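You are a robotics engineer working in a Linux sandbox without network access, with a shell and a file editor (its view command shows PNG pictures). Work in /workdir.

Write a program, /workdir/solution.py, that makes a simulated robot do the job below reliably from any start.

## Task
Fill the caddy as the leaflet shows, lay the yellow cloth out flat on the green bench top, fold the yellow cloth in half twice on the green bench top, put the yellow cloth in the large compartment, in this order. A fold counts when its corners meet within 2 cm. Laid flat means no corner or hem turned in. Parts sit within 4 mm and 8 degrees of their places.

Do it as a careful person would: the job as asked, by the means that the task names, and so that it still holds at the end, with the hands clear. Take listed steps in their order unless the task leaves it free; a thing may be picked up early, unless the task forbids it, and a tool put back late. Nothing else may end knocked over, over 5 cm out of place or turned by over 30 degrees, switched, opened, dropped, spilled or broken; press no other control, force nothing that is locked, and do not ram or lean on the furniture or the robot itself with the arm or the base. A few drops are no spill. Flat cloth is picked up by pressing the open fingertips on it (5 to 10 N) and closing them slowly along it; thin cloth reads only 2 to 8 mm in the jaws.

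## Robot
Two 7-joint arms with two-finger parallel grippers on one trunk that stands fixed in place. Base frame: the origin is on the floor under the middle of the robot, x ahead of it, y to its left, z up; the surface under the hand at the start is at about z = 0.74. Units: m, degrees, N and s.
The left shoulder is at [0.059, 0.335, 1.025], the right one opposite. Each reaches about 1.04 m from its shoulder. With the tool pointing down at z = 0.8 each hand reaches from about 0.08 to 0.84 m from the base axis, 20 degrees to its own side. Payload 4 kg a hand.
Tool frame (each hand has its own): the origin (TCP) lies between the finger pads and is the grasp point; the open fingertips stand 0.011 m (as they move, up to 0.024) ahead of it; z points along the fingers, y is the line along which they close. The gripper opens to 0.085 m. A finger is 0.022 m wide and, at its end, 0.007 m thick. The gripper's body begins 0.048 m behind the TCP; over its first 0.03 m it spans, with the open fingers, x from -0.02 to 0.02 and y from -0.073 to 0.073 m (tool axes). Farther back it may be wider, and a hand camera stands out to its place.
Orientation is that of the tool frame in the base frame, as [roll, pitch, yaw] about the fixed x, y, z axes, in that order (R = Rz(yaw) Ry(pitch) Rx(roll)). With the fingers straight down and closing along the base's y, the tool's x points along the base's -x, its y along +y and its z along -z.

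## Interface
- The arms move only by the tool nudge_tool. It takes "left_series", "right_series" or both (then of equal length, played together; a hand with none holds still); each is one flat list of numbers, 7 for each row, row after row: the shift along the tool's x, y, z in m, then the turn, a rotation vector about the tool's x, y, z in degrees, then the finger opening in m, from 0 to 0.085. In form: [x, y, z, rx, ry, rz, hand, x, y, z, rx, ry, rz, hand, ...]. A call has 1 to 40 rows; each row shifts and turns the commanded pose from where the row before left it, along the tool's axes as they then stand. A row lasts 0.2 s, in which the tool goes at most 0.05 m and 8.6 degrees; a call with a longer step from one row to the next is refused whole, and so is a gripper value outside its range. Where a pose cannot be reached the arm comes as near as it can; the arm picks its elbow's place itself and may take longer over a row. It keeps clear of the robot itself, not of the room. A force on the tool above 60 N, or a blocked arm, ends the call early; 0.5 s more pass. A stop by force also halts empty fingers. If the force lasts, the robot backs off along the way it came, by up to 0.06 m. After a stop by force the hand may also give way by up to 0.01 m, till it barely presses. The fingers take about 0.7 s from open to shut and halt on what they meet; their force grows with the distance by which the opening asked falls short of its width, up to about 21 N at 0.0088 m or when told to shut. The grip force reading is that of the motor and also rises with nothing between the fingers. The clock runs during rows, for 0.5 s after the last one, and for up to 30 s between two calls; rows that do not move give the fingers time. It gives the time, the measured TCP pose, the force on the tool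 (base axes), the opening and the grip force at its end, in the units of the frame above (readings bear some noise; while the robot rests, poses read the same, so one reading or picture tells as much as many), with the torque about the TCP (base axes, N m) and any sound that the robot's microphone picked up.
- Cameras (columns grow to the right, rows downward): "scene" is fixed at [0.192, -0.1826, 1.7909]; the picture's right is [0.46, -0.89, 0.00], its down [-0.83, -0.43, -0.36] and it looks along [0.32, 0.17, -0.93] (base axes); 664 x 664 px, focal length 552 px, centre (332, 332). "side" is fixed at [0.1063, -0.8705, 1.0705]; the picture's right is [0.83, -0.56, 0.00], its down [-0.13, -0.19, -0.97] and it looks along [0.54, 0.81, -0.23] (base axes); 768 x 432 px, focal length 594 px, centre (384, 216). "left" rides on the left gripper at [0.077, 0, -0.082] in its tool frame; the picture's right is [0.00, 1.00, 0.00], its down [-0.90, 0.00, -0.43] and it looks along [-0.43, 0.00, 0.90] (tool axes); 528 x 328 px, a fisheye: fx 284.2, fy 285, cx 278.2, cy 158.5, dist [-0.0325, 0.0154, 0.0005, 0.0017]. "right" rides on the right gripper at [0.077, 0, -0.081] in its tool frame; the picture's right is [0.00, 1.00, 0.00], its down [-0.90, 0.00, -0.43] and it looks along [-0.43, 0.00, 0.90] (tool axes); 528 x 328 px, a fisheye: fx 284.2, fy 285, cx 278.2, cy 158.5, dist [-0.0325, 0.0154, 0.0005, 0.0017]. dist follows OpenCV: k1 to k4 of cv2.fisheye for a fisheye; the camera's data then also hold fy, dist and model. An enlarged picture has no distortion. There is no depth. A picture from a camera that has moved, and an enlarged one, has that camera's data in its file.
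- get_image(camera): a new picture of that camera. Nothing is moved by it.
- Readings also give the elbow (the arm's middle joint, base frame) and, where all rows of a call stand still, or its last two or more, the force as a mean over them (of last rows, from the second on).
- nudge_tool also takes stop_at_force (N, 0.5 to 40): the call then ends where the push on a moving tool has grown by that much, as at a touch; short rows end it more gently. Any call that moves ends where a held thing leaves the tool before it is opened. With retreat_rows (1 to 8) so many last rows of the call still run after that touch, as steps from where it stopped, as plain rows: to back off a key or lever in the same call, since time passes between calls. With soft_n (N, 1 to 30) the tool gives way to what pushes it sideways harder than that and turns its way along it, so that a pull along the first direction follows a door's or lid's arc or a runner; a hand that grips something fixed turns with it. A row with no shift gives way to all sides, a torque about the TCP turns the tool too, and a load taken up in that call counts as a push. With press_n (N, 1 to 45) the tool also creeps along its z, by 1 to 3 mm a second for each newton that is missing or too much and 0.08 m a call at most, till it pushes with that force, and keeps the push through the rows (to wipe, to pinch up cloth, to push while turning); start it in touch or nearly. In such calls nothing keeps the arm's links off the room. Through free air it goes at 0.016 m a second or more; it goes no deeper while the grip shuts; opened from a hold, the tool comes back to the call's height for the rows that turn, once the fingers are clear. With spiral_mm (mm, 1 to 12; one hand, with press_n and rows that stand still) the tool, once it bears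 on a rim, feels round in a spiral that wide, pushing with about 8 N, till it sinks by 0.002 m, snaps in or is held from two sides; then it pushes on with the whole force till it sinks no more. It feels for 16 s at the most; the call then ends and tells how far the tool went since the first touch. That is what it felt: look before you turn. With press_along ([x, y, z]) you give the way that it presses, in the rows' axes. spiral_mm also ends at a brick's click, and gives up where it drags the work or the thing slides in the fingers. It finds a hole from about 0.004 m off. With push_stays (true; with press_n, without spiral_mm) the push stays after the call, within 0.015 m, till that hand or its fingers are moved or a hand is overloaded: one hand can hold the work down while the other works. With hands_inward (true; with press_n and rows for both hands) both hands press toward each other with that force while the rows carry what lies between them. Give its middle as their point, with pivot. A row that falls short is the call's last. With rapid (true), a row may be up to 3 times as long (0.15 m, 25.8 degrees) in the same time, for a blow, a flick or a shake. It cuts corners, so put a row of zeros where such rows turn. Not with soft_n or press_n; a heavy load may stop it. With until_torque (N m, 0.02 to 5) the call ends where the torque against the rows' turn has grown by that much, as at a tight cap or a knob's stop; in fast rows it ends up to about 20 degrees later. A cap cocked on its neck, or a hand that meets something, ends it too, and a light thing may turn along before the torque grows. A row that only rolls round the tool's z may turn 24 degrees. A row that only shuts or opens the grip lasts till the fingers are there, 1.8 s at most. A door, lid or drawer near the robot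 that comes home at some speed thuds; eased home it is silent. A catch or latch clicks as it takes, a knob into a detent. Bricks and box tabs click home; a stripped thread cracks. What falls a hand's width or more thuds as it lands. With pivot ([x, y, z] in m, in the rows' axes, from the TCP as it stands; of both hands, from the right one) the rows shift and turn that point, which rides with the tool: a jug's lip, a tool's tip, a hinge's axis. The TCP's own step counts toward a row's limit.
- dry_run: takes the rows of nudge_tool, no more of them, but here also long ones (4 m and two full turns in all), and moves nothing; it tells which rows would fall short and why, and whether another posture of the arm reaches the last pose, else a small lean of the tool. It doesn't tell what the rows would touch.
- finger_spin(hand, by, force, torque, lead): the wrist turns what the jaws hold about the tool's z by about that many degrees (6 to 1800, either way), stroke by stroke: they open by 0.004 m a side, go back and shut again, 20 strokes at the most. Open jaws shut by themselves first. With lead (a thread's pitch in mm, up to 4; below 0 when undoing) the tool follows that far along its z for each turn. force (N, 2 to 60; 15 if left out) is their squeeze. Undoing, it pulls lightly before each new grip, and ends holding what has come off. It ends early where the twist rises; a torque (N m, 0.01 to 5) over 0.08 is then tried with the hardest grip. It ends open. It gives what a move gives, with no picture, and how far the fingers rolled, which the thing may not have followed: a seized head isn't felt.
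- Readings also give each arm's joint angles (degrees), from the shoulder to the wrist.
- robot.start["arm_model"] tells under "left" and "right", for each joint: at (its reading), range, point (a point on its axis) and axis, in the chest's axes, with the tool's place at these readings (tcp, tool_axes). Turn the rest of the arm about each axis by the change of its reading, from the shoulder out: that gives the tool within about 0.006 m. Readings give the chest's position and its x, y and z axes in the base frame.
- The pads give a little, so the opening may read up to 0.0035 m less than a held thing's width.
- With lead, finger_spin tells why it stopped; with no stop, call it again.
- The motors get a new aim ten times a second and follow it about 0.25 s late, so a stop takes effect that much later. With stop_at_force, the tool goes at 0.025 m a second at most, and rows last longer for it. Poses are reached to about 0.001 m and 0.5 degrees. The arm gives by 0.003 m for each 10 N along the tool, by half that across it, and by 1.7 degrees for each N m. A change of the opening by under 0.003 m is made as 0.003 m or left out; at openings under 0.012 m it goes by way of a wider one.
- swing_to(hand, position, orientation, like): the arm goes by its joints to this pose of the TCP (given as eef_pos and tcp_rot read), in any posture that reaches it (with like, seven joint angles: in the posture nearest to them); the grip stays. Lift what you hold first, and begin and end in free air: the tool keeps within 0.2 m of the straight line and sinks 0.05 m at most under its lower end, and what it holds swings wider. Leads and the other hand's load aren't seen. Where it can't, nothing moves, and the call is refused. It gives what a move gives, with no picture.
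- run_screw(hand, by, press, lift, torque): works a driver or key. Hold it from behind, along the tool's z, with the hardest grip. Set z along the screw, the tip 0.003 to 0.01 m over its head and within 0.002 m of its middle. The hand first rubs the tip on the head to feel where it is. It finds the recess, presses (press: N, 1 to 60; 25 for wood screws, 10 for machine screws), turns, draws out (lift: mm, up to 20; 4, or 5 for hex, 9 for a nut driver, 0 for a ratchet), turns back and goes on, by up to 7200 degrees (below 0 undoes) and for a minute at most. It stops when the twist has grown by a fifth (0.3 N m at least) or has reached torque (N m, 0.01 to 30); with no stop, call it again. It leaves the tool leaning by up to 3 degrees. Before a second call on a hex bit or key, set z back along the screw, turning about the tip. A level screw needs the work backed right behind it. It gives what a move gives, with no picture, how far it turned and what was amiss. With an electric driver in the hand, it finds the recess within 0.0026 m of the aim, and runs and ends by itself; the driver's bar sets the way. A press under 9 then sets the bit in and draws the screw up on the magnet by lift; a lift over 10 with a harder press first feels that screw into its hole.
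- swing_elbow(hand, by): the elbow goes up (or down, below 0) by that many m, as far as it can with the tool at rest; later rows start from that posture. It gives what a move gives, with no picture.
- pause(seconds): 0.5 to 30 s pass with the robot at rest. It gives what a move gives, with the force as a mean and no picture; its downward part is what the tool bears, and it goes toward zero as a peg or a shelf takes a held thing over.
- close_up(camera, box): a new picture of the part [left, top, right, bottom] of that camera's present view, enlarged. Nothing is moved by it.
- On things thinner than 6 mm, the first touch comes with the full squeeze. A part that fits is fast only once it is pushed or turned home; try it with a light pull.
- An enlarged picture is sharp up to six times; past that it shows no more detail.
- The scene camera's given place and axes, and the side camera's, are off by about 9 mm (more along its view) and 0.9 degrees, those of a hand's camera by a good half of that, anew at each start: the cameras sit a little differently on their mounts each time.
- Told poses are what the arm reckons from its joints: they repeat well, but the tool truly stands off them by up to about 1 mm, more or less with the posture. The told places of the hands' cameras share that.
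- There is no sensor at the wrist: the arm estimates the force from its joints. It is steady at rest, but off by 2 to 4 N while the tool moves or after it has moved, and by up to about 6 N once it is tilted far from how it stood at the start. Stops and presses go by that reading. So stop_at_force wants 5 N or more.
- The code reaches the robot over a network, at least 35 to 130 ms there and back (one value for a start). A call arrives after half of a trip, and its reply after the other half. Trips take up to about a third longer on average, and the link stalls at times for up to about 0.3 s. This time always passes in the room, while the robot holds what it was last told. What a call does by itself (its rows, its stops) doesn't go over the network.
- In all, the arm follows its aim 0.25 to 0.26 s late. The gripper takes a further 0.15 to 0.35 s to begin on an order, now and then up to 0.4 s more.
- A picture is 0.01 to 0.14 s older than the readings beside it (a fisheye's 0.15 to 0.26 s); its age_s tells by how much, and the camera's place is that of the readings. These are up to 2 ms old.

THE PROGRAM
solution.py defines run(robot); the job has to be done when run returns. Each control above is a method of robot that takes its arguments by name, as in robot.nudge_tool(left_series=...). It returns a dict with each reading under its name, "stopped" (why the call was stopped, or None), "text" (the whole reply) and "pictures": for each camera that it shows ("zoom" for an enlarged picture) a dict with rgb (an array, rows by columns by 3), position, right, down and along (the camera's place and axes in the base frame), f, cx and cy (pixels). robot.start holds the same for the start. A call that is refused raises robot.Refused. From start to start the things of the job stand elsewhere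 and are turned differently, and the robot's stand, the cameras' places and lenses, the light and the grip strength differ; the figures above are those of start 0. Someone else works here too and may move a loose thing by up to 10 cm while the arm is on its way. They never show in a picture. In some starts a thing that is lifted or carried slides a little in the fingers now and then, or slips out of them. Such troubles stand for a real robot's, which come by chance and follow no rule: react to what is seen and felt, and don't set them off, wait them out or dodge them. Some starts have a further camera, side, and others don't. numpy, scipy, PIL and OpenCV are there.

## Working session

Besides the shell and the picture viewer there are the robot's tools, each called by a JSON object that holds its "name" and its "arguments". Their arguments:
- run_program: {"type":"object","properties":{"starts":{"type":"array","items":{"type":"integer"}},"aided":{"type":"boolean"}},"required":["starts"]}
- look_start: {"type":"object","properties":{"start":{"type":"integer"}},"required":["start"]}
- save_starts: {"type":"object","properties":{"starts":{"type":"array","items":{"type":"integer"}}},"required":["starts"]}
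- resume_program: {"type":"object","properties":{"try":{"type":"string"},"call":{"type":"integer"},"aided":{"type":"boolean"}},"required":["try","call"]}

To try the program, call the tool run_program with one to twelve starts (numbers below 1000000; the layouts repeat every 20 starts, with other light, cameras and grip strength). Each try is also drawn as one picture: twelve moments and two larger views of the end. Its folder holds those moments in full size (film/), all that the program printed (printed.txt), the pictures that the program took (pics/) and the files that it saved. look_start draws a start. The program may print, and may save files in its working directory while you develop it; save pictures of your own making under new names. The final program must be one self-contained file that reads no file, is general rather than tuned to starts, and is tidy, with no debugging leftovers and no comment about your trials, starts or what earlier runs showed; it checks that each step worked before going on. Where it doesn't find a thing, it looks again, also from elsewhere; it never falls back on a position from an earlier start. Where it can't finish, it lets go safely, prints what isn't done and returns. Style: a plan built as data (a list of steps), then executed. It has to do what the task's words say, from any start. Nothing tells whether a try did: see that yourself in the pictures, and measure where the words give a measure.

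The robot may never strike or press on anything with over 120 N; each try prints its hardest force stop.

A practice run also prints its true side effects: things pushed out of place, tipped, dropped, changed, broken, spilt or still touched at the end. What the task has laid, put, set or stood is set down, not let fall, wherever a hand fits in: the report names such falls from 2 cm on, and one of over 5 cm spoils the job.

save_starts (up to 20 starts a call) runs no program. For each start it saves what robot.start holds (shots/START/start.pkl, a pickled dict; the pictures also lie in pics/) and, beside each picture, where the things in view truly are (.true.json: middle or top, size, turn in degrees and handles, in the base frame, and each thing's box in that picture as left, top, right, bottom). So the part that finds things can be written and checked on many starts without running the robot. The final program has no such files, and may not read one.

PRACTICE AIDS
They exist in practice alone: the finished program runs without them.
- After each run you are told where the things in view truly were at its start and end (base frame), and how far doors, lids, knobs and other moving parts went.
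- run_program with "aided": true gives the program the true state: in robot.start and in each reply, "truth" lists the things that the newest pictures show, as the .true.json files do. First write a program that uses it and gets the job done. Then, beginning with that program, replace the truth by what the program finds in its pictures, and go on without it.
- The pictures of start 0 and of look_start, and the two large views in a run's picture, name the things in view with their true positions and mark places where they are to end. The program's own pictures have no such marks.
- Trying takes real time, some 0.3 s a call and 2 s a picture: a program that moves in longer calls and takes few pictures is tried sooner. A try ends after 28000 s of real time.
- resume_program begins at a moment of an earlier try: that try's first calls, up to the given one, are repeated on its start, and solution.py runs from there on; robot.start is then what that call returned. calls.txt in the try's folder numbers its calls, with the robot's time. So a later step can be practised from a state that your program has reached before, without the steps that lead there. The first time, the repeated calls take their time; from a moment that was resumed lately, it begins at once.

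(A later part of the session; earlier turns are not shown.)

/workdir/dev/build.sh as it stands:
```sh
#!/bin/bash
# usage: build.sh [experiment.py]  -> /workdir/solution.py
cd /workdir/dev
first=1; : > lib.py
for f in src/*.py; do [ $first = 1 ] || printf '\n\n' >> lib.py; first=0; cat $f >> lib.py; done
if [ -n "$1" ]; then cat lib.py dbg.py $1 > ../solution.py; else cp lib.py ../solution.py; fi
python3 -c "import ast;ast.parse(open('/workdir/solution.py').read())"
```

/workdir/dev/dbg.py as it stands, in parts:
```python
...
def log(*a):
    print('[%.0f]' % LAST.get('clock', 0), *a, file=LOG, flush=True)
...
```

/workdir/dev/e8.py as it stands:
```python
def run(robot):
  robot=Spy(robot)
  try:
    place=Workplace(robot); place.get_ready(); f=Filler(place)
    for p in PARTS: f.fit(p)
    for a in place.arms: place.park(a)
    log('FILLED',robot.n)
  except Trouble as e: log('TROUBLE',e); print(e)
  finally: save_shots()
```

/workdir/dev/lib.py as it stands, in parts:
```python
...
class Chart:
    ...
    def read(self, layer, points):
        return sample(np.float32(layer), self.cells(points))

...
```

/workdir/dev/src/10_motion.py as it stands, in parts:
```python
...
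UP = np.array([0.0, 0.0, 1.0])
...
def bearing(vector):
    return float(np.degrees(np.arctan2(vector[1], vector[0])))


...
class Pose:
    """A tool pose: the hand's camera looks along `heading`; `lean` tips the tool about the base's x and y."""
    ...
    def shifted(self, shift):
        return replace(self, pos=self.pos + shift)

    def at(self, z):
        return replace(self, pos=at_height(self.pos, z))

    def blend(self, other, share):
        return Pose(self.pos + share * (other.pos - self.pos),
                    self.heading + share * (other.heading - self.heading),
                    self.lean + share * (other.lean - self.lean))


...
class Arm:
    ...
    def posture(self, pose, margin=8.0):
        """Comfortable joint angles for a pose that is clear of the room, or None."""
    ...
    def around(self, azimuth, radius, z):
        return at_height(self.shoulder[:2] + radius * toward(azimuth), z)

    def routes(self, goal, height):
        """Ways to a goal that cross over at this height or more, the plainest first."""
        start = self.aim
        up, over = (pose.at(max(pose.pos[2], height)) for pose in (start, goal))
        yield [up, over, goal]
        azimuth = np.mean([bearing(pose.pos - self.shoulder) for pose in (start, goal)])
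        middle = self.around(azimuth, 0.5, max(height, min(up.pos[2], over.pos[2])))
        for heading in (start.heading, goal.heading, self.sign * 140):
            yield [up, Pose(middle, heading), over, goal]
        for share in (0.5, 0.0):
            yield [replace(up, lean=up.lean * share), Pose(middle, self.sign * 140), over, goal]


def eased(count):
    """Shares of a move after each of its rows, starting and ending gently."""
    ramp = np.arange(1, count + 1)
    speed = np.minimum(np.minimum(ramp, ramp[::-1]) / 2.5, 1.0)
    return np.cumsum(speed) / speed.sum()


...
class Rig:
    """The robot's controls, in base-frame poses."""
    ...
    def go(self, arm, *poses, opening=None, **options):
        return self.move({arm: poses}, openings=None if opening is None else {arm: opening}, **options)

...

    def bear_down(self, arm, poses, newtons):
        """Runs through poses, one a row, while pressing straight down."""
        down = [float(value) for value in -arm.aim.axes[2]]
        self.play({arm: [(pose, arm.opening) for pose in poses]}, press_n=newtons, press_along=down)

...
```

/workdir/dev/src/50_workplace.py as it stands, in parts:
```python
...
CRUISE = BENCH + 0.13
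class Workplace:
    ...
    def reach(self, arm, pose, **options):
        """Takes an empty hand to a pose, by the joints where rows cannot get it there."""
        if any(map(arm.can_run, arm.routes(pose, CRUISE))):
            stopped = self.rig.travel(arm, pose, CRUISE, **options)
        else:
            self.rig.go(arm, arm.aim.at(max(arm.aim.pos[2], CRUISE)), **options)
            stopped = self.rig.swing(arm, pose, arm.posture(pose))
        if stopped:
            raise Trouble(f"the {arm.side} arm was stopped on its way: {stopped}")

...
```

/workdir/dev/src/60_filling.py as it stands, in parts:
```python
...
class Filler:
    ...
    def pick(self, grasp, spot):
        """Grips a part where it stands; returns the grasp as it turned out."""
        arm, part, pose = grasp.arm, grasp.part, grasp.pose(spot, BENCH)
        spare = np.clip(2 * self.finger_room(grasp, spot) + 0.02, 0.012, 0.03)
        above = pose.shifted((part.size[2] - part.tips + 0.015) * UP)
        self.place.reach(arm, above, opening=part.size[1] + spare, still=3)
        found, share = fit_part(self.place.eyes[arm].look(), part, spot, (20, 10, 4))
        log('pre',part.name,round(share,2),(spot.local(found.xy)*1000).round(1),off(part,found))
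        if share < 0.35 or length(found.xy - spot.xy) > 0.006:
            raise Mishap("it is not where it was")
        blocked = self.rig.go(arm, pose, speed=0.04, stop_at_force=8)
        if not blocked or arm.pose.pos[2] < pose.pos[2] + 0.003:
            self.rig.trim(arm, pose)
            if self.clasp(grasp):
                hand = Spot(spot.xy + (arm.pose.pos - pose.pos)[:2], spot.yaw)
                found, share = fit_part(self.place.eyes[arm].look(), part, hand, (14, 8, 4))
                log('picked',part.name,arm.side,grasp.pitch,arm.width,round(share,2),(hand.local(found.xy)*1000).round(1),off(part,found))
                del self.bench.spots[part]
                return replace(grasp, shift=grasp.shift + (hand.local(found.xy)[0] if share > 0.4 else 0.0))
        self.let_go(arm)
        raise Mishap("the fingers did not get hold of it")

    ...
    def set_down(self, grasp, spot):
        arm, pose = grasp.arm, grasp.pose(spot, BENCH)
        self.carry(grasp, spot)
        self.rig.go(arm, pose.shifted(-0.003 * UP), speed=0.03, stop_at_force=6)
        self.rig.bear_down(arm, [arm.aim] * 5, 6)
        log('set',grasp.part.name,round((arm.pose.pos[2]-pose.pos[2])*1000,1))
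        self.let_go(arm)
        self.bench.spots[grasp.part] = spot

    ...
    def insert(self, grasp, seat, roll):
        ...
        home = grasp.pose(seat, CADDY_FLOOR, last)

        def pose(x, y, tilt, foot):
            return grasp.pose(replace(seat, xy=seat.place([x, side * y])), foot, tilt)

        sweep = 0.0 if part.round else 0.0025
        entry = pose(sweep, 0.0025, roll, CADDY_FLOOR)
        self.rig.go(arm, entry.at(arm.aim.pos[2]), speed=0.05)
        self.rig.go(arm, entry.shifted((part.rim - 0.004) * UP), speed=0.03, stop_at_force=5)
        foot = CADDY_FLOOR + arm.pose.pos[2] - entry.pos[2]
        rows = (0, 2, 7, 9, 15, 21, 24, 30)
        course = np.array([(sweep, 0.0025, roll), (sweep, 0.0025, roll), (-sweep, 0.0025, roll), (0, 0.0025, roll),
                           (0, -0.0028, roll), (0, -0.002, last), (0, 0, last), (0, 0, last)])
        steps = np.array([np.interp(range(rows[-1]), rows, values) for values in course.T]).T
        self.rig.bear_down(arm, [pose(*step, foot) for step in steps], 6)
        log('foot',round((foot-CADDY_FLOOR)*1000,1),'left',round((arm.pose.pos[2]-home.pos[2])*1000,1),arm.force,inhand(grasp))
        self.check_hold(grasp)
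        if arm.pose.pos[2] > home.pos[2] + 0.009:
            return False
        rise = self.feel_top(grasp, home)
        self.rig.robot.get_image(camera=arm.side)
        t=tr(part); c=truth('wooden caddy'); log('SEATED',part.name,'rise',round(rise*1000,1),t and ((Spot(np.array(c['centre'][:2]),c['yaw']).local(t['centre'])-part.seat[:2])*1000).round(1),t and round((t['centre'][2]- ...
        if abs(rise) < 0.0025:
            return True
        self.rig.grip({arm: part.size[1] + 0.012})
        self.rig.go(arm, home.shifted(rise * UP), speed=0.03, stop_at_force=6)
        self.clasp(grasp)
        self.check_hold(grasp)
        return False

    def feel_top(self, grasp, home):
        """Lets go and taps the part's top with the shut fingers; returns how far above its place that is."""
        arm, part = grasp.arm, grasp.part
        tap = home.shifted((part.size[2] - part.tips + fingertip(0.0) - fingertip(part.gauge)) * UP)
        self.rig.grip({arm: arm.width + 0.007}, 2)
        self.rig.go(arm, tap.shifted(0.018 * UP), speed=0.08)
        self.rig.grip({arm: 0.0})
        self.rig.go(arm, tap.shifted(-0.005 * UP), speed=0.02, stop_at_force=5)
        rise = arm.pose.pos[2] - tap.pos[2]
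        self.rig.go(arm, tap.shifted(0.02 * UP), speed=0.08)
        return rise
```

{"name": "run_program", "arguments": {"starts": [2,5,6,8,12,13,14,15], "aided": true}}

```text
start 2: the program ran to its end; ended at 280 s after 148 calls; force stops 0; side effects: none; picture: runs/037_start2/film.png
truly, at the start (base frame, m): wooden caddy middle [0.426, -0.245, 0.755], turned 64.0 degrees; divider middle [0.369, 0.212, 0.758], turned -70.0 degrees; cream shoe brush middle [0.225, 0.081, 0.759], turned -91.0 degrees; black shoe brush middle [0.323, 0.056, 0.759], turned -178.0 degrees; round dauber middle [0.47, 0.406, 0.758], turned -27.0 degrees; red wax tin middle [0.275, 0.501, 0.752], turned 153.0 degrees; yellow cloth middle [0.497, 0.269, 0.757], its own corners [[0.524, 0.267, 0.741], [0.511, 0.145, 0.746], [0.447, 0.297, 0.753], [0.546, 0.389, 0.741]], 22% lying open; green bench top top [0.53, 0.0, 0.74], turned -90.0 degrees; large compartment top [0.373, -0.219, 0.746], turned 64.0 degrees; shoe care set leaflet middle [0.753, -0.013, 0.873], turned -91.0 degrees
truly, at the end (base frame, m): wooden caddy middle [0.428, -0.246, 0.755], turned 64.0 degrees; divider middle [0.475, -0.268, 0.764], turned -116.0 degrees; cream shoe brush middle [0.495, -0.312, 0.765], turned -116.0 degrees; black shoe brush middle [0.541, -0.336, 0.765], turned 64.0 degrees; round dauber middle [0.539, -0.224, 0.764], turned -30.0 degrees; red wax tin middle [0.585, -0.247, 0.758], turned 77.0 degrees; yellow cloth middle [0.497, 0.269, 0.757], its own corners [[0.524, 0.267, 0.741], [0.511, 0.145, 0.746], [0.447, 0.297, 0.753], [0.546, 0.389, 0.741]], 22% lying open; green bench top top [0.53, 0.0, 0.74], turned -90.0 degrees; large compartment top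 [0.375, -0.22, 0.746], turned 64.0 degrees

start 5: the program ran to its end; ended at 245 s after 129 calls; force stops 0; side effects: none; picture: runs/037_start5/film.png
truly, at the start (base frame, m): wooden caddy middle [0.418, -0.523, 0.755], turned -146.0 degrees; divider middle [0.271, 0.152, 0.758], turned -96.0 degrees; cream shoe brush middle [0.409, -0.051, 0.759], turned 18.0 degrees; black shoe brush middle [0.399, 0.128, 0.759], turned 69.0 degrees; round dauber middle [0.237, -0.037, 0.758], turned 106.0 degrees; red wax tin middle [0.269, 0.315, 0.752], turned 5.0 degrees; yellow cloth middle [0.506, 0.152, 0.761], its own corners [[0.505, 0.169, 0.741], [0.49, 0.051, 0.743], [0.631, 0.133, 0.741], [0.509, 0.293, 0.742]], 28% lying open; green bench top top [0.53, -0.15, 0.74], turned -90.0 degrees; large compartment top [0.451, -0.571, 0.746], turned -146.0 degrees; shoe care set leaflet middle [0.748, -0.258, 0.873], turned -91.0 degrees
truly, at the end (base frame, m): wooden caddy middle [0.416, -0.52, 0.755], turned -145.0 degrees; divider middle [0.387, -0.478, 0.764], turned -145.0 degrees; cream shoe brush middle [0.391, -0.429, 0.765], turned 35.0 degrees; black shoe brush middle [0.362, -0.389, 0.765], turned -145.0 degrees; round dauber middle [0.31, -0.487, 0.764], turned 14.0 degrees; red wax tin middle [0.282, -0.445, 0.758], turned -77.0 degrees; yellow cloth middle [0.506, 0.152, 0.761], its own corners [[0.505, 0.169, 0.741], [0.49, 0.051, 0.743], [0.631, 0.133, 0.741], [0.509, 0.293, 0.742]], 28% lying open; green bench top top [0.53, -0.15, 0.74], turned -90.0 degrees; large compartment top [0.45, -0.569, 0.746], turned -145.0 degrees

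start 6: the program ran to its end; ended at 301 s after 166 calls; force stops 0; side effects: none; picture: runs/037_start6/film.png
truly, at the start (base frame, m): wooden caddy middle [0.641, -0.393, 0.755], turned -4.0 degrees; divider middle [0.452, 0.17, 0.758], turned -109.0 degrees; cream shoe brush middle [0.583, 0.347, 0.759], turned -99.0 degrees; black shoe brush middle [0.701, -0.064, 0.759], turned -90.0 degrees; round dauber middle [0.623, 0.014, 0.758], turned 81.0 degrees; red wax tin middle [0.419, 0.379, 0.752], turned 139.0 degrees; yellow cloth middle [0.674, 0.166, 0.763], its own corners [[0.662, 0.178, 0.741], [0.679, 0.072, 0.742], [0.612, 0.201, 0.741], [0.651, 0.269, 0.742]], 19% lying open; green bench top top [0.68, -0.1, 0.74], turned -90.0 degrees; large compartment top [0.646, -0.334, 0.746], turned -4.0 degrees; shoe care set leaflet middle [0.885, -0.139, 0.873], turned -89.0 degrees
truly, at the end (base frame, m): wooden caddy middle [0.644, -0.393, 0.755], turned -4.0 degrees; divider middle [0.641, -0.446, 0.764], turned 176.0 degrees; cream shoe brush middle [0.609, -0.479, 0.765], turned 176.0 degrees; black shoe brush middle [0.605, -0.532, 0.765], turned 176.0 degrees; round dauber middle [0.706, -0.486, 0.764], turned 51.0 degrees; red wax tin middle [0.702, -0.536, 0.758], turned 42.0 degrees; yellow cloth middle [0.674, 0.166, 0.763], its own corners [[0.662, 0.178, 0.741], [0.679, 0.072, 0.742], [0.612, 0.201, 0.741], [0.651, 0.269, 0.742]], 19% lying open; green bench top top [0.68, -0.1, 0.74], turned -90.0 degrees; large compartment top [0.648, -0.335, 0.746], turned -4.0 degrees

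start 8: the program ran to its end; ended at 323 s after 172 calls; force stops 0; side effects: none; picture: runs/037_start8/film.png
truly, at the start (base frame, m): wooden caddy middle [0.454, -0.221, 0.755], turned -34.0 degrees; divider middle [0.306, 0.201, 0.758], turned -70.0 degrees; cream shoe brush middle [0.483, 0.067, 0.759], turned -59.0 degrees; black shoe brush middle [0.39, 0.103, 0.759], turned 93.0 degrees; round dauber middle [0.381, 0.452, 0.758], turned 146.0 degrees; red wax tin middle [0.56, 0.465, 0.752], turned -69.0 degrees; yellow cloth middle [0.538, 0.288, 0.759], its own corners [[0.518, 0.305, 0.741], [0.527, 0.179, 0.743], [0.654, 0.353, 0.749], [0.537, 0.409, 0.742]], 24% lying open; green bench top top [0.53, 0.0, 0.74], turned -90.0 degrees; large compartment top [0.486, -0.172, 0.746], turned -34.0 degrees; shoe care set leaflet middle [0.759, 0.0, 0.873], turned -90.0 degrees
truly, at the end (base frame, m): wooden caddy middle [0.457, -0.211, 0.755], turned -34.0 degrees; divider middle [0.427, -0.254, 0.764], turned -34.0 degrees; cream shoe brush middle [0.383, -0.268, 0.765], turned -34.0 degrees; black shoe brush middle [0.355, -0.31, 0.765], turned 146.0 degrees; round dauber middle [0.463, -0.322, 0.764], turned 74.0 degrees; red wax tin middle [0.435, -0.363, 0.758], turned -122.0 degrees; yellow cloth middle [0.538, 0.288, 0.759], its own corners [[0.518, 0.305, 0.741], [0.527, 0.179, 0.743], [0.654, 0.353, 0.749], [0.537, 0.409, 0.742]], 24% lying open; green bench top top [0.53, 0.0, 0.74], turned -90.0 degrees; large compartment top [0.49, -0.162, 0.746], turned -34.0 degrees
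dauber: it is not where it was

start 12: the program ran to its end; ended at 343 s after 184 calls; force stops 0; side effects: none; picture: runs/037_start12/film.png
truly, at the start (base frame, m): wooden caddy middle [0.668, -0.271, 0.755], turned 169.0 degrees; divider middle [0.518, 0.286, 0.758], turned -96.0 degrees; cream shoe brush middle [0.58, 0.045, 0.759], turned -135.0 degrees; black shoe brush middle [0.55, 0.532, 0.759], turned -50.0 degrees; round dauber middle [0.638, 0.413, 0.758], turned -78.0 degrees; red wax tin middle [0.641, 0.341, 0.752], turned -168.0 degrees; yellow cloth middle [0.738, 0.338, 0.759], its own corners [[0.718, 0.355, 0.741], [0.727, 0.229, 0.743], [0.854, 0.403, 0.749], [0.737, 0.459, 0.742]], 24% lying open; green bench top top [0.73, 0.05, 0.74], turned -90.0 degrees; large compartment top [0.657, -0.328, 0.746], turned 169.0 degrees
truly, at the end (base frame, m): wooden caddy middle [0.669, -0.271, 0.755], turned 169.0 degrees; divider middle [0.68, -0.22, 0.764], turned -11.0 degrees; cream shoe brush middle [0.716, -0.19, 0.765], turned 169.0 degrees; black shoe brush middle [0.726, -0.14, 0.765], turned 169.0 degrees; round dauber middle [0.62, -0.17, 0.764], turned -150.0 degrees; red wax tin middle [0.628, -0.121, 0.758], turned 120.0 degrees; yellow cloth middle [0.738, 0.338, 0.759], its own corners [[0.718, 0.355, 0.741], [0.727, 0.229, 0.743], [0.854, 0.403, 0.749], [0.737, 0.459, 0.742]], 24% lying open; green bench top top [0.73, 0.05, 0.74], turned -90.0 degrees; large compartment top [0.658, -0.329, 0.746], turned 169.0 degrees
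dauber: it is not where it was
dauber: it is not where it was

start 13: the program ran to its end; ended at 459 s after 232 calls; force stops 0; side effects: none; picture: runs/037_start13/film.png
truly, at the start (base frame, m): wooden caddy middle [0.586, -0.263, 0.755], turned -7.0 degrees; divider middle [0.403, 0.233, 0.758], turned -103.0 degrees; cream shoe brush middle [0.646, -0.015, 0.759], turned 159.0 degrees; black shoe brush middle [0.37, -0.148, 0.759], turned 100.0 degrees; round dauber middle [0.492, -0.018, 0.758], turned 41.0 degrees; red wax tin middle [0.551, 0.368, 0.752], turned 169.0 degrees; yellow cloth middle [0.638, 0.238, 0.759], its own corners [[0.618, 0.255, 0.741], [0.627, 0.129, 0.743], [0.753, 0.303, 0.749], [0.637, 0.36, 0.742]], 24% lying open; green bench top top [0.63, -0.05, 0.74], turned -90.0 degrees; large compartment top [0.593, -0.205, 0.746], turned -7.0 degrees
truly, at the end (base frame, m): wooden caddy middle [0.589, -0.265, 0.755], turned -7.0 degrees; divider middle [0.583, -0.317, 0.764], turned 173.0 degrees; cream shoe brush middle [0.55, -0.349, 0.765], turned 174.0 degrees; black shoe brush middle [0.544, -0.401, 0.765], turned -7.0 degrees; round dauber middle [0.492, -0.018, 0.758], turned 41.0 degrees; red wax tin middle [0.551, 0.368, 0.752], turned 169.0 degrees; yellow cloth middle [0.638, 0.238, 0.759], its own corners [[0.618, 0.255, 0.741], [0.627, 0.129, 0.743], [0.753, 0.303, 0.749], [0.637, 0.36, 0.742]], 24% lying open; green bench top top [0.63, -0.05, 0.74], turned -90.0 degrees; large compartment top [0.595, -0.206, 0.746], turned -7.0 degrees
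cream brush: it did not go home
black brush: it slipped out of the fingers
black brush: it is not where it was
black brush: it is not where it was
black brush: it is not where it was
black brush: it is not where it was
black brush: it is not where it was
black brush: it is not where it was
black brush: it is not where it was
black brush: it is not where it was
black brush: it is not where it was
the black brush does not get into its place

start 14: the program ran to its end; ended at 75 s after 41 calls; force stops 0; side effects: none; picture: runs/037_start14/film.png
truly, at the start (base frame, m): wooden caddy middle [0.56, -0.269, 0.755], turned -118.0 degrees; divider middle [0.44, 0.358, 0.758], turned -99.0 degrees; cream shoe brush middle [0.553, 0.068, 0.759], turned 125.0 degrees; black shoe brush middle [0.519, 0.298, 0.759], turned -97.0 degrees; round dauber middle [0.484, 0.185, 0.758], turned 17.0 degrees; red wax tin middle [0.378, 0.358, 0.752], turned -162.0 degrees; yellow cloth middle [0.746, 0.345, 0.76], its own corners [[0.718, 0.351, 0.741], [0.755, 0.258, 0.742], [0.758, 0.422, 0.744], [0.705, 0.443, 0.742]], 26% lying open; green bench top top [0.68, 0.0, 0.74], turned -90.0 degrees; large compartment top [0.612, -0.297, 0.746], turned -118.0 degrees
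truly, at the end (base frame, m): wooden caddy middle [0.557, -0.267, 0.755], turned -118.0 degrees; divider middle [0.511, -0.242, 0.764], turned -118.0 degrees; cream shoe brush middle [0.553, 0.068, 0.759], turned 125.0 degrees; black shoe brush middle [0.519, 0.298, 0.759], turned -97.0 degrees; round dauber middle [0.484, 0.185, 0.758], turned 17.0 degrees; red wax tin middle [0.378, 0.358, 0.752], turned -162.0 degrees; yellow cloth middle [0.746, 0.345, 0.76], its own corners [[0.718, 0.351, 0.741], [0.755, 0.258, 0.742], [0.758, 0.422, 0.744], [0.705, 0.443, 0.742]], 26% lying open; green bench top top [0.68, 0.0, 0.74], turned -90.0 degrees; large compartment top [0.609, -0.295, 0.746], turned -118.0 degrees
the left arm cannot reach [ 0.53  -0.215  0.87 ]

start 15: the program ran to its end; ended at 274 s after 145 calls; force stops 0; side effects: none; picture: runs/037_start15/film.png
truly, at the start (base frame, m): wooden caddy middle [0.634, -0.446, 0.755], turned -85.0 degrees; divider middle [0.412, 0.203, 0.758], turned -91.0 degrees; cream shoe brush middle [0.511, -0.099, 0.759], turned -40.0 degrees; black shoe brush middle [0.699, -0.168, 0.759], turned -29.0 degrees; round dauber middle [0.667, 0.25, 0.758], turned 39.0 degrees; red wax tin middle [0.624, 0.06, 0.752], turned -45.0 degrees; yellow cloth middle [0.699, 0.174, 0.761], its own corners [[0.69, 0.192, 0.741], [0.68, 0.078, 0.742], [0.656, 0.202, 0.768], [0.714, 0.285, 0.741]], 21% lying open; green bench top top [0.73, -0.1, 0.74], turned -90.0 degrees; large compartment top [0.692, -0.441, 0.746], turned -85.0 degrees
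truly, at the end (base frame, m): wooden caddy middle [0.634, -0.444, 0.755], turned -85.0 degrees; divider middle [0.582, -0.448, 0.764], turned -85.0 degrees; cream shoe brush middle [0.544, -0.421, 0.765], turned -85.0 degrees; black shoe brush middle [0.493, -0.426, 0.765], turned -85.0 degrees; round dauber middle [0.551, -0.519, 0.764], turned -41.0 degrees; red wax tin middle [0.502, -0.524, 0.758], turned -94.0 degrees; yellow cloth middle [0.699, 0.174, 0.761], its own corners [[0.69, 0.192, 0.741], [0.68, 0.078, 0.742], [0.656, 0.203, 0.768], [0.713, 0.285, 0.741]], 22% lying open; green bench top top [0.73, -0.1, 0.74], turned -90.0 degrees; large compartment top [0.693, -0.439, 0.746], turned -85.0 degrees
```

```bash
cd /workdir; for i in 2 5 6 8 12 13 14 15; do echo "== $i"; grep -E "foot|SEATED|LOST|!|TROUBLE" runs/037_start$i/log.txt | sed 's/np.float64//g' | cut -c1-150; done; grep -hE "pre" runs/037_start{8,12}/log.txt | cut -c1-100;  grep -A8 LOST runs/037_start13/log.txt | cut -c1-300
```

```text
== 2
[69] foot 23.1 left 6.1 [ 2.1  -1.6   2.67] [0.8, 0.4, -0.1, 0]
[76] SEATED divider rise -0.2 [0.8 0.1] 0 0 caddy ([0.3, -2.4], 0.24)
[108] foot 6.8 left -0.0 [-2.68  0.3   6.19] [-0.3, -0.1, -1.1, 1]
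[116] SEATED cream brush rise 0.2 [-0.8 -0.6] 0 0 caddy ([-0.2, 2.1], 0.15)
[146] foot 6.9 left 0.5 [ 2.11 -0.3   5.28] [0.7, -0.5, 0.5, 0]
[153] SEATED black brush rise 0.3 [-1.4 -1. ] 0 0 caddy ([0.5, -1.5], 0.02)
[191] foot 5.0 left -0.0 [-3.55  2.27  6.  ] [-0.5, 0.2, -0.1, 0]
[198] SEATED dauber rise 1.3 [-0.  -0.2] 0 0 caddy ([0.7, -0.2], 0.07)
[269] foot 6.6 left 0.0 [-2.67 -2.06  6.39] [0.7, -0.3, 0.0, 0]
[276] SEATED red tin rise 0.2 [-0.1 -1.5] 0 0 caddy ([-0.6, -0.7], 0.08)
== 5
[74] foot 24.3 left 0.9 [-0.46 -1.54  5.31] [0.0, -0.0, 0.9, 0]
[82] SEATED divider rise 0.2 [0.5 0.4] 0 0 caddy ([-0.5, -3.4], -0.61)
[111] foot 8.4 left -0.1 [-2.97  1.9   6.11] [0.1, -0.0, -0.1, 0]
[118] SEATED cream brush rise 0.1 [-1.7  0.1] 0 0 caddy ([0.4, -1.9], -0.46)
[152] foot 8.8 left 0.4 [-1.65 -3.34  5.78] [-1.0, 0.1, 0.0, 0]
[159] SEATED black brush rise 0.0 [-0.9  1.7] 0 0 caddy ([0.5, 0.1], -0.44)
[191] foot 5.0 left -0.0 [-3.11 -2.03  6.35] [1.1, -0.2, -0.0, 0]
[198] SEATED dauber rise -0.1 [-0.1  1.2] 0 0 caddy ([0.4, -0.6], -0.44)
[233] foot 7.3 left 0.6 [-1.77  3.58  5.61] [1.6, -0.1, 0.4, 0]
[240] SEATED red tin rise 0.5 [-1.3  1.7] 0 0 caddy ([-0.2, -1.7], -0.21)
== 6
[62] foot 23.6 left 0.0 [-1.29  2.67  3.28] [-0.2, -0.5, -0.3, 0]
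[69] SEATED divider rise 0.1 [ 0.6 -0.1] 0 0 caddy ([-0.4, -2.4], -0.09)
[138] foot 7.1 left 0.7 [-1.21  2.96  5.92] [0.4, -0.4, 0.7, 0]
[145] SEATED cream brush rise 0.3 [1.1 0.8] 0 0 caddy ([-0.9, 2.3], -0.13)
[176] foot 9.1 left -0.5 [-0.83  0.52  5.5 ] [-0.1, -0.5, -0.5, 0]
[183] SEATED black brush rise 0.2 [ 0.7 -0.4] 0 0 caddy ([-0.1, 0.1], -0.17)
[214] foot 4.5 left 0.5 [-2.06  1.46  6.31] [-0.3, 0.4, 0.5, 1]
[221] SEATED dauber rise 0.2 [0.3 0.6] 0 0 caddy ([0.9, -0.3], 0.32)
[290] foot 4.7 left 0.7 [-1.52  1.01  6.03] [0.8, -0.2, 0.7, 0]
[298] SEATED red tin rise 0.1 [-0.2  1.4] 0 0 caddy ([1.6, 0.4], -0.04)
== 8
[73] foot 22.5 left 6.9 [ 0.19 -0.49  1.54] [-0.3, 0.2, -1.3, 0]
[80] SEATED divider rise 0.4 [-1.4  0.4] 0 0 caddy ([0.7, 2.8], 0.43)
[113] foot 8.4 left -0.0 [-1.48  4.93  5.83] [-0.6, -0.7, -0.0, 0]
[120] SEATED cream brush rise 0.7 [1.4 0.9] 0 0 caddy ([-0.4, 2.3], 0.25)
[149] foot 25.5 left 0.2 [-1.15  2.2   5.64] [0.3, -1.2, 0.2, 0]
[156] SEATED black brush rise 0.5 [0.8 0.9] 0 0 caddy ([0.5, 2.4], 0.13)
[236] foot 5.4 left -0.4 [-2.79 -0.9   6.18] [0.2, -0.4, -0.4, 0]
[243] SEATED dauber rise 0.3 [-0.7  1.7] 0 0 caddy ([-1.1, -0.3], 0.26)
[313] foot 6.4 left 0.5 [-3.97 -0.66  5.88] [0.4, 0.3, 0.5, 0]
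[320] SEATED red tin rise 0.3 [-1.2  1.7] 0 0 caddy ([-0.6, 0.1], 0.14)
== 12
[65] foot 22.8 left 0.1 [-1.1  -0.61  2.16] [-0.1, -0.8, -0.1, 0]
[72] SEATED divider rise 0.1 [-1.1 -0.2] 0 0 caddy ([0.1, -4.1], -0.13)
[101] foot 8.9 left -0.3 [-2.04 -1.67  5.75] [-0.2, -0.7, -0.3, 0]
[108] SEATED cream brush rise 0.1 [-0.7  0.5] 0 0 caddy ([0.7, 0.9], 0.2)
[176] foot 9.2 left -0.3 [-0.88 -3.49  6.01] [-0.7, -1.0, -0.3, 0]
[184] SEATED black brush rise 0.0 [0.  0.7] 0 0 caddy ([0.4, 1.0], 0.21)
[289] foot 6.1 left 0.1 [-2.6  -0.74  6.34] [0.2, -0.4, 0.1, 0]
[297] SEATED dauber rise 0.2 [ 0.4 -0.6] 0 0 caddy ([0.2, 0.2], 0.08)
[330] foot 6.5 left 0.2 [-1.99  0.42  6.01] [0.8, -0.8, 0.7, 1]
[338] SEATED red tin rise -0.1 [0.9 0.6] 0 0 caddy ([-0.2, -0.1], -0.02)
== 13
[62] foot 24.1 left 0.1 [ 0.48 -0.17  1.97] [0.3, 0.7, -0.0, 0]
[70] SEATED divider rise -0.2 [ 1.4 -0.2] 0 0 caddy ([-0.3, -3.6], 0.32)
[98] foot 6.2 left -0.4 [1.42 0.56 5.55] [1.9, 0.0, -0.4, 0]
[105] SEATED cream brush rise 5.6 [0.5 0.8] 0 0 caddy ([1.7, -0.2], 0.21)
[152] foot 6.1 left -0.1 [-2.08  2.41  5.89] [1.8, 0.6, -0.1, 0]
[159] SEATED cream brush rise -0.1 [ 1.6 -0.1] 0 0 caddy ([0.6, 1.2], 0.53)
[190] foot 5.9 left -0.6 [-2.19 -2.59  5.72] [0.3, 0.1, -0.6, 0]
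[196] SEATED black brush rise 7.1 [ 1.9 -0.5] 0 0 caddy ([-0.1, -2.3], 0.66)
[202] LOST 0.0
[202] {'name': 'black shoe brush', 'centre': [0.544, -0.401, 0.765], 'size': [0.12, 0.035, 0.038], 'yaw': -7.0, 'tilt': 0, 'foot_top_z': [0.746, 0.784
[459] TROUBLE the black brush does not get into its place
== 14
[66] foot 22.5 left -0.6 [1.87 0.37 5.02] [0.6, 0.2, -0.6, 0]
[74] SEATED divider rise -0.1 [-0.5 -0.4] 0 0 caddy ([-0.4, -3.7], -0.26)
[74] TROUBLE the left arm cannot reach [ 0.53  -0.215  0.87 ]
== 15
[65] foot 23.3 left 3.1 [-1.77 -0.83  1.79] [1.4, -0.9, 1.1, 0]
[72] SEATED divider rise 0.1 [-0.6 -1.1] 0 0 caddy ([-1.0, -3.1], -0.08)
[102] foot 9.5 left -0.0 [ 0.24 -0.32  5.41] [-0.0, -0.4, -0.0, 0]
[110] SEATED cream brush rise 0.2 [-0.8  1.3] 0 0 caddy ([0.5, 0.6], 0.08)
[142] foot 9.5 left 0.4 [0.4  0.04 4.97] [0.0, 1.0, 0.4, 1]
[149] SEATED black brush rise 0.4 [-0.2  1.1] 0 0 caddy ([0.3, 1.1], 0.13)
[224] foot 4.5 left 0.1 [-0.07  1.72  5.97] [-0.6, -0.1, 0.1, 1]
[232] SEATED dauber rise 0.3 [-1.5 -0.1] 0 0 caddy ([0.7, -0.7], 0.11)
[264] foot 5.3 left 0.2 [-2.22 -1.95  5.77] [0.6, -0.2, 0.2, 0]
[271] SEATED red tin rise 0.5 [0.2 1.5] 0 0 caddy ([0.5, -0.4], -0.02)
[50] pre divider 1.0 [0.3 0.4] ([0.3, -1.0], -0.1)
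[91] pre cream brush 0.96 [-0.4  0.4] ([1.3, -0.4], 0.1)
[127] pre black brush 0.97 [-0.6  0.2] ([1.1, 0.2], 0.2)
[168] pre dauber 0.0 [0. 0.] ([-33.4, -63.5], 0)
[180] pre dauber 0.92 [0.1 0.2] ([0.4, -0.2], 0)
[214] pre dauber 0.95 [-0.2 -0.1] ([-0.0, -0.5], 0)
[257] pre red tin 1.0 [0.1 0.2] ([0.6, -0.1], 0)
[290] pre red tin 0.98 [0.1 0.1] ([-0.6, -0.3], 0)
[42] pre divider 1.0 [-1.6  0.2] ([-0.4, -0.1], -0.0)
[79] pre cream brush 0.97 [-0.2 -0.4] ([-0.1, -0.7], -0.0)
[120] pre black brush 0.96 [-0.5 -0. ] ([0.3, -0.1], 0.3)
[154] pre black brush 0.98 [-0.3 -0.5] ([-0.1, -0.2], -0.2)
[200] pre dauber 0.98 [ 0.  -0.2] ([0.1, -0.7], 0)
[233] pre dauber 0.0 [0. 0.] ([-85.7, 15.7], 0)
[266] pre dauber 0.88 [-0.1 -0.1] ([-0.2, -0.4], 0)
[307] pre red tin 1.0 [ 0.3 -0.4] ([-0.6, -0.4], 0)
[202] LOST 0.0
[202]  right pos [ 0.5448 -0.3983  0.8187] h 173.5 err [0.1 0.  0. ] F [ 0.18 -1.24  1.78] w 0.0 q [-9. 39. -2. 95.  2. 45.  0.]
[202] {'name': 'black shoe brush', 'centre': [0.544, -0.401, 0.765], 'size': [0.12, 0.035, 0.038], 'yaw': -7.0, 'tilt': 0, 'foot_top_z': [0.746, 0.784]}
[459] TROUBLE the black brush does not get into its place
```

```bash
cd /workdir/dev; python3 - <<'EOF'
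p='src/10_motion.py'; s=open(p).read()
old=s[s.index('    def routes(self'):s.index('def eased')]
s=s.replace(old,'''    def raised(self, pose, height):
        """The pose at this height or more, drawn toward the middle of the arm's range as far as its reach needs."""
        pose = pose.at(max(pose.pos[2], height))
        middle = Pose(self.around(bearing(pose.pos - self.shoulder), 0.5, pose.pos[2]), pose.heading)
        options = (pose.blend(middle, share) for share in (0.0, 0.1, 0.2, 0.4, 0.7))
        return next((option for option in options if self.posture(option) is not None), middle)

    def routes(self, goal, height):
        """Ways to a goal that cross over at this height or more, the plainest first."""
        start = self.aim
        up, over = self.raised(start, height), self.raised(goal, height)
        yield [up, over, goal]
        azimuth = np.mean([bearing(pose.pos - self.shoulder) for pose in (start, goal)])
        middle = self.around(azimuth, 0.5, max(height, min(up.pos[2], over.pos[2])))
        for heading in (start.heading, goal.heading, self.sign * 140):
            yield [up, Pose(middle, heading), over, goal]
        for share in (0.5, 0.0):
            yield [replace(up, lean=up.lean * share), Pose(middle, self.sign * 140), over, goal]


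''')
s=s.replace('''    def bear_down(self''','''    def feel(self, arm, goal, expected):
        """Moves toward a goal till the tool touches; a touch above the height expected is felt for once more."""
        for _ in range(2):
            touched = self.go(arm, goal, speed=0.03, stop_at_force=7)
            if not touched or arm.pose.pos[2] < expected + 0.002:
                break
        return bool(touched)

    def bear_down(self''')
open(p,'w').write(s)
p='src/50_workplace.py'; s=open(p).read()
s=s.replace("self.rig.go(arm, arm.aim.at(max(arm.aim.pos[2], CRUISE)), **options)","self.rig.go(arm, arm.raised(arm.aim, CRUISE), **options)")
open(p,'w').write(s)
p='src/60_filling.py'; s=open(p).read()
s=s.replace("self.rig.go(arm, pose, speed=0.04, stop_at_force=8)","self.rig.feel(arm, pose, pose.pos[2])")
s=s.replace("self.rig.go(arm, pose.shifted(-0.003 * UP), speed=0.03, stop_at_force=6)","self.rig.feel(arm, pose.shifted(-0.002 * UP), pose.pos[2])")
s=s.replace("self.rig.go(arm, entry.shifted((part.rim - 0.004) * UP), speed=0.03, stop_at_force=5)","self.rig.feel(arm, entry.shifted((part.rim - 0.004) * UP), entry.pos[2] + part.rim)")
s=s.replace("self.rig.go(arm, tap.shifted(-0.005 * UP), speed=0.02, stop_at_force=5)","self.rig.feel(arm, tap.shifted(-0.005 * UP), tap.pos[2])")
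s=s.replace("self.rig.go(arm, home.shifted(rise * UP), speed=0.03, stop_at_force=6)","self.rig.feel(arm, home.shifted(rise * UP), home.pos[2] + rise)")
s=s.replace('''        log('foot',''','''        if arm.pose.pos[2] > home.pos[2] + 0.0015:
            self.rig.bear_down(arm, [arm.aim] * 8, 9)
        log('foot',''')
open(p,'w').write(s)
EOF
./build.sh e8.py
```

```text
(no output)
```

{"name": "run_program", "arguments": {"starts": [10,13,14,16,17,18,19], "aided": true}}

```text
start 10: the program ran to its end; ended at 306 s after 160 calls; force stops 0; side effects: none; picture: runs/038_start10/film.png
truly, at the start (base frame, m): wooden caddy middle [0.669, -0.366, 0.755], turned 106.0 degrees; divider middle [0.5, 0.29, 0.758], turned -91.0 degrees; cream shoe brush middle [0.653, 0.084, 0.759], turned -56.0 degrees; black shoe brush middle [0.427, 0.089, 0.759], turned 68.0 degrees; round dauber middle [0.449, 0.325, 0.758], turned -161.0 degrees; red wax tin middle [0.375, 0.386, 0.752], turned -176.0 degrees; yellow cloth middle [0.633, 0.39, 0.76], its own corners [[0.624, 0.398, 0.741], [0.639, 0.264, 0.742], [0.581, 0.394, 0.755], [0.59, 0.495, 0.741]], 23% lying open; green bench top top [0.68, 0.05, 0.74], turned -90.0 degrees; large compartment top [0.612, -0.382, 0.746], turned 106.0 degrees; shoe care set leaflet middle [0.86, 0.042, 0.873], turned -102.0 degrees
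truly, at the end (base frame, m): wooden caddy middle [0.664, -0.367, 0.755], turned 106.0 degrees; divider middle [0.715, -0.353, 0.764], turned -74.0 degrees; cream shoe brush middle [0.759, -0.373, 0.765], turned 105.0 degrees; black shoe brush middle [0.807, -0.358, 0.765], turned -74.0 degrees; round dauber middle [0.732, -0.277, 0.764], turned 152.0 degrees; red wax tin middle [0.782, -0.264, 0.758], turned 139.0 degrees; yellow cloth middle [0.633, 0.39, 0.76], its own corners [[0.624, 0.398, 0.741], [0.639, 0.264, 0.742], [0.581, 0.394, 0.755], [0.59, 0.495, 0.741]], 23% lying open; green bench top top [0.68, 0.05, 0.74], turned -90.0 degrees; large compartment top [0.608, -0.383, 0.746], turned 106.0 degrees
dauber: it is not where it was

start 13: the program ran to its end; ended at 256 s after 147 calls; force stops 0; side effects: none; picture: runs/038_start13/film.png
truly, at the start (base frame, m): wooden caddy middle [0.586, -0.263, 0.755], turned -7.0 degrees; divider middle [0.403, 0.233, 0.758], turned -103.0 degrees; cream shoe brush middle [0.646, -0.015, 0.759], turned 159.0 degrees; black shoe brush middle [0.37, -0.148, 0.759], turned 100.0 degrees; round dauber middle [0.492, -0.018, 0.758], turned 41.0 degrees; red wax tin middle [0.551, 0.368, 0.752], turned 169.0 degrees; yellow cloth middle [0.638, 0.238, 0.759], its own corners [[0.618, 0.255, 0.741], [0.627, 0.129, 0.743], [0.753, 0.303, 0.749], [0.637, 0.36, 0.742]], 24% lying open; green bench top top [0.63, -0.05, 0.74], turned -90.0 degrees; large compartment top [0.593, -0.205, 0.746], turned -7.0 degrees
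truly, at the end (base frame, m): wooden caddy middle [0.587, -0.266, 0.755], turned -7.0 degrees; divider middle [0.58, -0.318, 0.764], turned 173.0 degrees; cream shoe brush middle [0.547, -0.351, 0.765], turned 174.0 degrees; black shoe brush middle [0.541, -0.401, 0.765], turned -7.0 degrees; round dauber middle [0.643, -0.362, 0.764], turned 5.0 degrees; red wax tin middle [0.637, -0.412, 0.758], turned 98.0 degrees; yellow cloth middle [0.638, 0.238, 0.759], its own corners [[0.618, 0.255, 0.741], [0.627, 0.129, 0.743], [0.753, 0.303, 0.749], [0.637, 0.36, 0.742]], 24% lying open; green bench top top [0.63, -0.05, 0.74], turned -90.0 degrees; large compartment top [0.593, -0.208, 0.746], turned -7.0 degrees

start 14: the program ran to its end; ended at 249 s after 132 calls; force stops 0; side effects: none; picture: runs/038_start14/film.png
truly, at the start (base frame, m): wooden caddy middle [0.56, -0.269, 0.755], turned -118.0 degrees; divider middle [0.44, 0.358, 0.758], turned -99.0 degrees; cream shoe brush middle [0.553, 0.068, 0.759], turned 125.0 degrees; black shoe brush middle [0.519, 0.298, 0.759], turned -97.0 degrees; round dauber middle [0.484, 0.185, 0.758], turned 17.0 degrees; red wax tin middle [0.378, 0.358, 0.752], turned -162.0 degrees; yellow cloth middle [0.746, 0.345, 0.76], its own corners [[0.718, 0.351, 0.741], [0.755, 0.258, 0.742], [0.758, 0.422, 0.744], [0.705, 0.443, 0.742]], 26% lying open; green bench top top [0.68, 0.0, 0.74], turned -90.0 degrees; large compartment top [0.612, -0.297, 0.746], turned -118.0 degrees
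truly, at the end (base frame, m): wooden caddy middle [0.557, -0.267, 0.755], turned -118.0 degrees; divider middle [0.512, -0.242, 0.764], turned -118.0 degrees; cream shoe brush middle [0.492, -0.2, 0.765], turned 62.0 degrees; black shoe brush middle [0.447, -0.176, 0.765], turned -118.0 degrees; round dauber middle [0.447, -0.285, 0.764], turned -19.0 degrees; red wax tin middle [0.403, -0.262, 0.758], turned 161.0 degrees; yellow cloth middle [0.746, 0.345, 0.76], its own corners [[0.718, 0.351, 0.741], [0.755, 0.258, 0.742], [0.758, 0.422, 0.744], [0.705, 0.443, 0.742]], 26% lying open; green bench top top [0.68, 0.0, 0.74], turned -90.0 degrees; large compartment top [0.609, -0.295, 0.746], turned -118.0 degrees

start 16: the program ran to its end; ended at 284 s after 156 calls; force stops 0; side effects: none; picture: runs/038_start16/film.png
truly, at the start (base frame, m): wooden caddy middle [0.564, -0.247, 0.755], turned 14.0 degrees; divider middle [0.38, 0.322, 0.758], turned -102.0 degrees; cream shoe brush middle [0.629, 0.061, 0.759], turned -87.0 degrees; black shoe brush middle [0.383, 0.103, 0.759], turned 30.0 degrees; round dauber middle [0.471, 0.265, 0.758], turned -41.0 degrees; red wax tin middle [0.427, 0.553, 0.752], turned 56.0 degrees; yellow cloth middle [0.638, 0.288, 0.759], its own corners [[0.618, 0.305, 0.741], [0.627, 0.179, 0.743], [0.754, 0.353, 0.749], [0.637, 0.409, 0.742]], 24% lying open; green bench top top [0.63, 0.0, 0.74], turned -90.0 degrees; large compartment top [0.549, -0.19, 0.746], turned 14.0 degrees
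truly, at the end (base frame, m): wooden caddy middle [0.564, -0.249, 0.755], turned 15.0 degrees; divider middle [0.577, -0.3, 0.764], turned -165.0 degrees; cream shoe brush middle [0.559, -0.344, 0.765], turned -165.0 degrees; black shoe brush middle [0.571, -0.391, 0.765], turned 15.0 degrees; round dauber middle [0.653, -0.318, 0.764], turned -88.0 degrees; red wax tin middle [0.666, -0.368, 0.758], turned -66.0 degrees; yellow cloth middle [0.638, 0.288, 0.759], its own corners [[0.618, 0.305, 0.741], [0.627, 0.179, 0.743], [0.754, 0.353, 0.749], [0.637, 0.409, 0.742]], 24% lying open; green bench top top [0.63, 0.0, 0.74], turned -90.0 degrees; large compartment top [0.549, -0.192, 0.746], turned 15.0 degrees
red tin: it is not where it was

start 17: the program ran to its end; ended at 395 s after 221 calls; force stops 0; side effects: none; picture: runs/038_start17/film.png
truly, at the start (base frame, m): wooden caddy middle [0.475, -0.3, 0.755], turned -160.0 degrees; divider middle [0.343, 0.365, 0.758], turned -95.0 degrees; cream shoe brush middle [0.541, 0.014, 0.759], turned -104.0 degrees; black shoe brush middle [0.524, 0.171, 0.759], turned -69.0 degrees; round dauber middle [0.539, 0.319, 0.758], turned -122.0 degrees; red wax tin middle [0.375, 0.007, 0.752], turned -155.0 degrees; yellow cloth middle [0.638, 0.288, 0.759], its own corners [[0.618, 0.305, 0.741], [0.627, 0.179, 0.743], [0.753, 0.353, 0.749], [0.637, 0.41, 0.742]], 24% lying open; green bench top top [0.63, 0.0, 0.74], turned -90.0 degrees; large compartment top [0.495, -0.356, 0.746], turned -160.0 degrees; shoe care set leaflet middle [0.833, 0.082, 0.873], turned -85.0 degrees
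truly, at the end (base frame, m): wooden caddy middle [0.475, -0.299, 0.755], turned -161.0 degrees; divider middle [0.457, -0.251, 0.764], turned -161.0 degrees; cream shoe brush middle [0.474, -0.206, 0.765], turned -161.0 degrees; black shoe brush middle [0.456, -0.158, 0.765], turned -161.0 degrees; round dauber middle [0.381, -0.239, 0.764], turned -168.0 degrees; red wax tin middle [0.365, -0.191, 0.758], turned -146.0 degrees; yellow cloth middle [0.638, 0.288, 0.759], its own corners [[0.618, 0.305, 0.741], [0.627, 0.179, 0.743], [0.753, 0.353, 0.749], [0.637, 0.41, 0.742]], 24% lying open; green bench top top [0.63, 0.0, 0.74], turned -90.0 degrees; large compartment top [0.494, -0.355, 0.746], turned -161.0 degrees
dauber: the caddy is not where it was
dauber: the caddy is not where it was
dauber: the caddy is not where it was
dauber: it is not where it was

start 18: the program ran to its end; ended at 227 s after 130 calls; force stops 0; side effects: none; picture: runs/038_start18/film.png
truly, at the start (base frame, m): wooden caddy middle [0.476, -0.41, 0.755], turned 122.0 degrees; divider middle [0.35, 0.272, 0.758], turned -96.0 degrees; cream shoe brush middle [0.468, 0.098, 0.759], turned -161.0 degrees; black shoe brush middle [0.422, -0.136, 0.759], turned 139.0 degrees; round dauber middle [0.305, -0.034, 0.758], turned 10.0 degrees; red wax tin middle [0.518, 0.229, 0.752], turned -47.0 degrees; yellow cloth middle [0.607, 0.239, 0.765], its own corners [[0.599, 0.255, 0.743], [0.6, 0.15, 0.742], [0.558, 0.288, 0.741], [0.616, 0.347, 0.741]], 18% lying open; green bench top top [0.58, -0.1, 0.74], turned -90.0 degrees; large compartment top [0.426, -0.441, 0.746], turned 122.0 degrees; shoe care set leaflet middle [0.816, -0.102, 0.873],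 turned -89.0 degrees
truly, at the end (base frame, m): wooden caddy middle [0.476, -0.412, 0.755], turned 122.0 degrees; divider middle [0.52, -0.384, 0.764], turned 122.0 degrees; cream shoe brush middle [0.567, -0.391, 0.765], turned 122.0 degrees; black shoe brush middle [0.611, -0.362, 0.765], turned 122.0 degrees; round dauber middle [0.516, -0.307, 0.764], turned -50.0 degrees; red wax tin middle [0.558, -0.278, 0.758], turned -29.0 degrees; yellow cloth middle [0.607, 0.239, 0.765], its own corners [[0.599, 0.255, 0.743], [0.6, 0.15, 0.742], [0.558, 0.288, 0.741], [0.616, 0.347, 0.741]], 18% lying open; green bench top top [0.58, -0.1, 0.74], turned -90.0 degrees; large compartment top [0.426, -0.443, 0.746], turned 122.0 degrees

start 19: the program ran to its end; ended at 249 s after 139 calls; force stops 0; side effects: none; picture: runs/038_start19/film.png
truly, at the start (base frame, m): wooden caddy middle [0.541, -0.388, 0.755], turned -34.0 degrees; divider middle [0.344, 0.24, 0.758], turned -84.0 degrees; cream shoe brush middle [0.402, 0.288, 0.759], turned 81.0 degrees; black shoe brush middle [0.417, -0.073, 0.759], turned 13.0 degrees; round dauber middle [0.425, 0.09, 0.758], turned 155.0 degrees; red wax tin middle [0.477, 0.163, 0.752], turned 137.0 degrees; yellow cloth middle [0.652, 0.306, 0.761], its own corners [[0.644, 0.317, 0.741], [0.615, 0.208, 0.741], [0.618, 0.338, 0.741], [0.685, 0.41, 0.741]], 18% lying open; green bench top top [0.63, -0.05, 0.74], turned -90.0 degrees; large compartment top [0.574, -0.339, 0.746], turned -34.0 degrees; shoe care set leaflet middle [0.858, 0.011, 0.873], turned -89.0 degrees
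truly, at the end (base frame, m): wooden caddy middle [0.541, -0.391, 0.755], turned -34.0 degrees; divider middle [0.512, -0.434, 0.764], turned 146.0 degrees; cream shoe brush middle [0.467, -0.448, 0.765], turned -34.0 degrees; black shoe brush middle [0.439, -0.49, 0.765], turned -33.0 degrees; round dauber middle [0.549, -0.502, 0.764], turned 45.0 degrees; red wax tin middle [0.521, -0.544, 0.758], turned 73.0 degrees; yellow cloth middle [0.652, 0.306, 0.761], its own corners [[0.644, 0.317, 0.741], [0.615, 0.208, 0.741], [0.618, 0.338, 0.741], [0.685, 0.41, 0.741]], 18% lying open; green bench top top [0.63, -0.05, 0.74], turned -90.0 degrees; large compartment top [0.573, -0.341, 0.746], turned -34.0 degrees
dauber: it is not where it was
```

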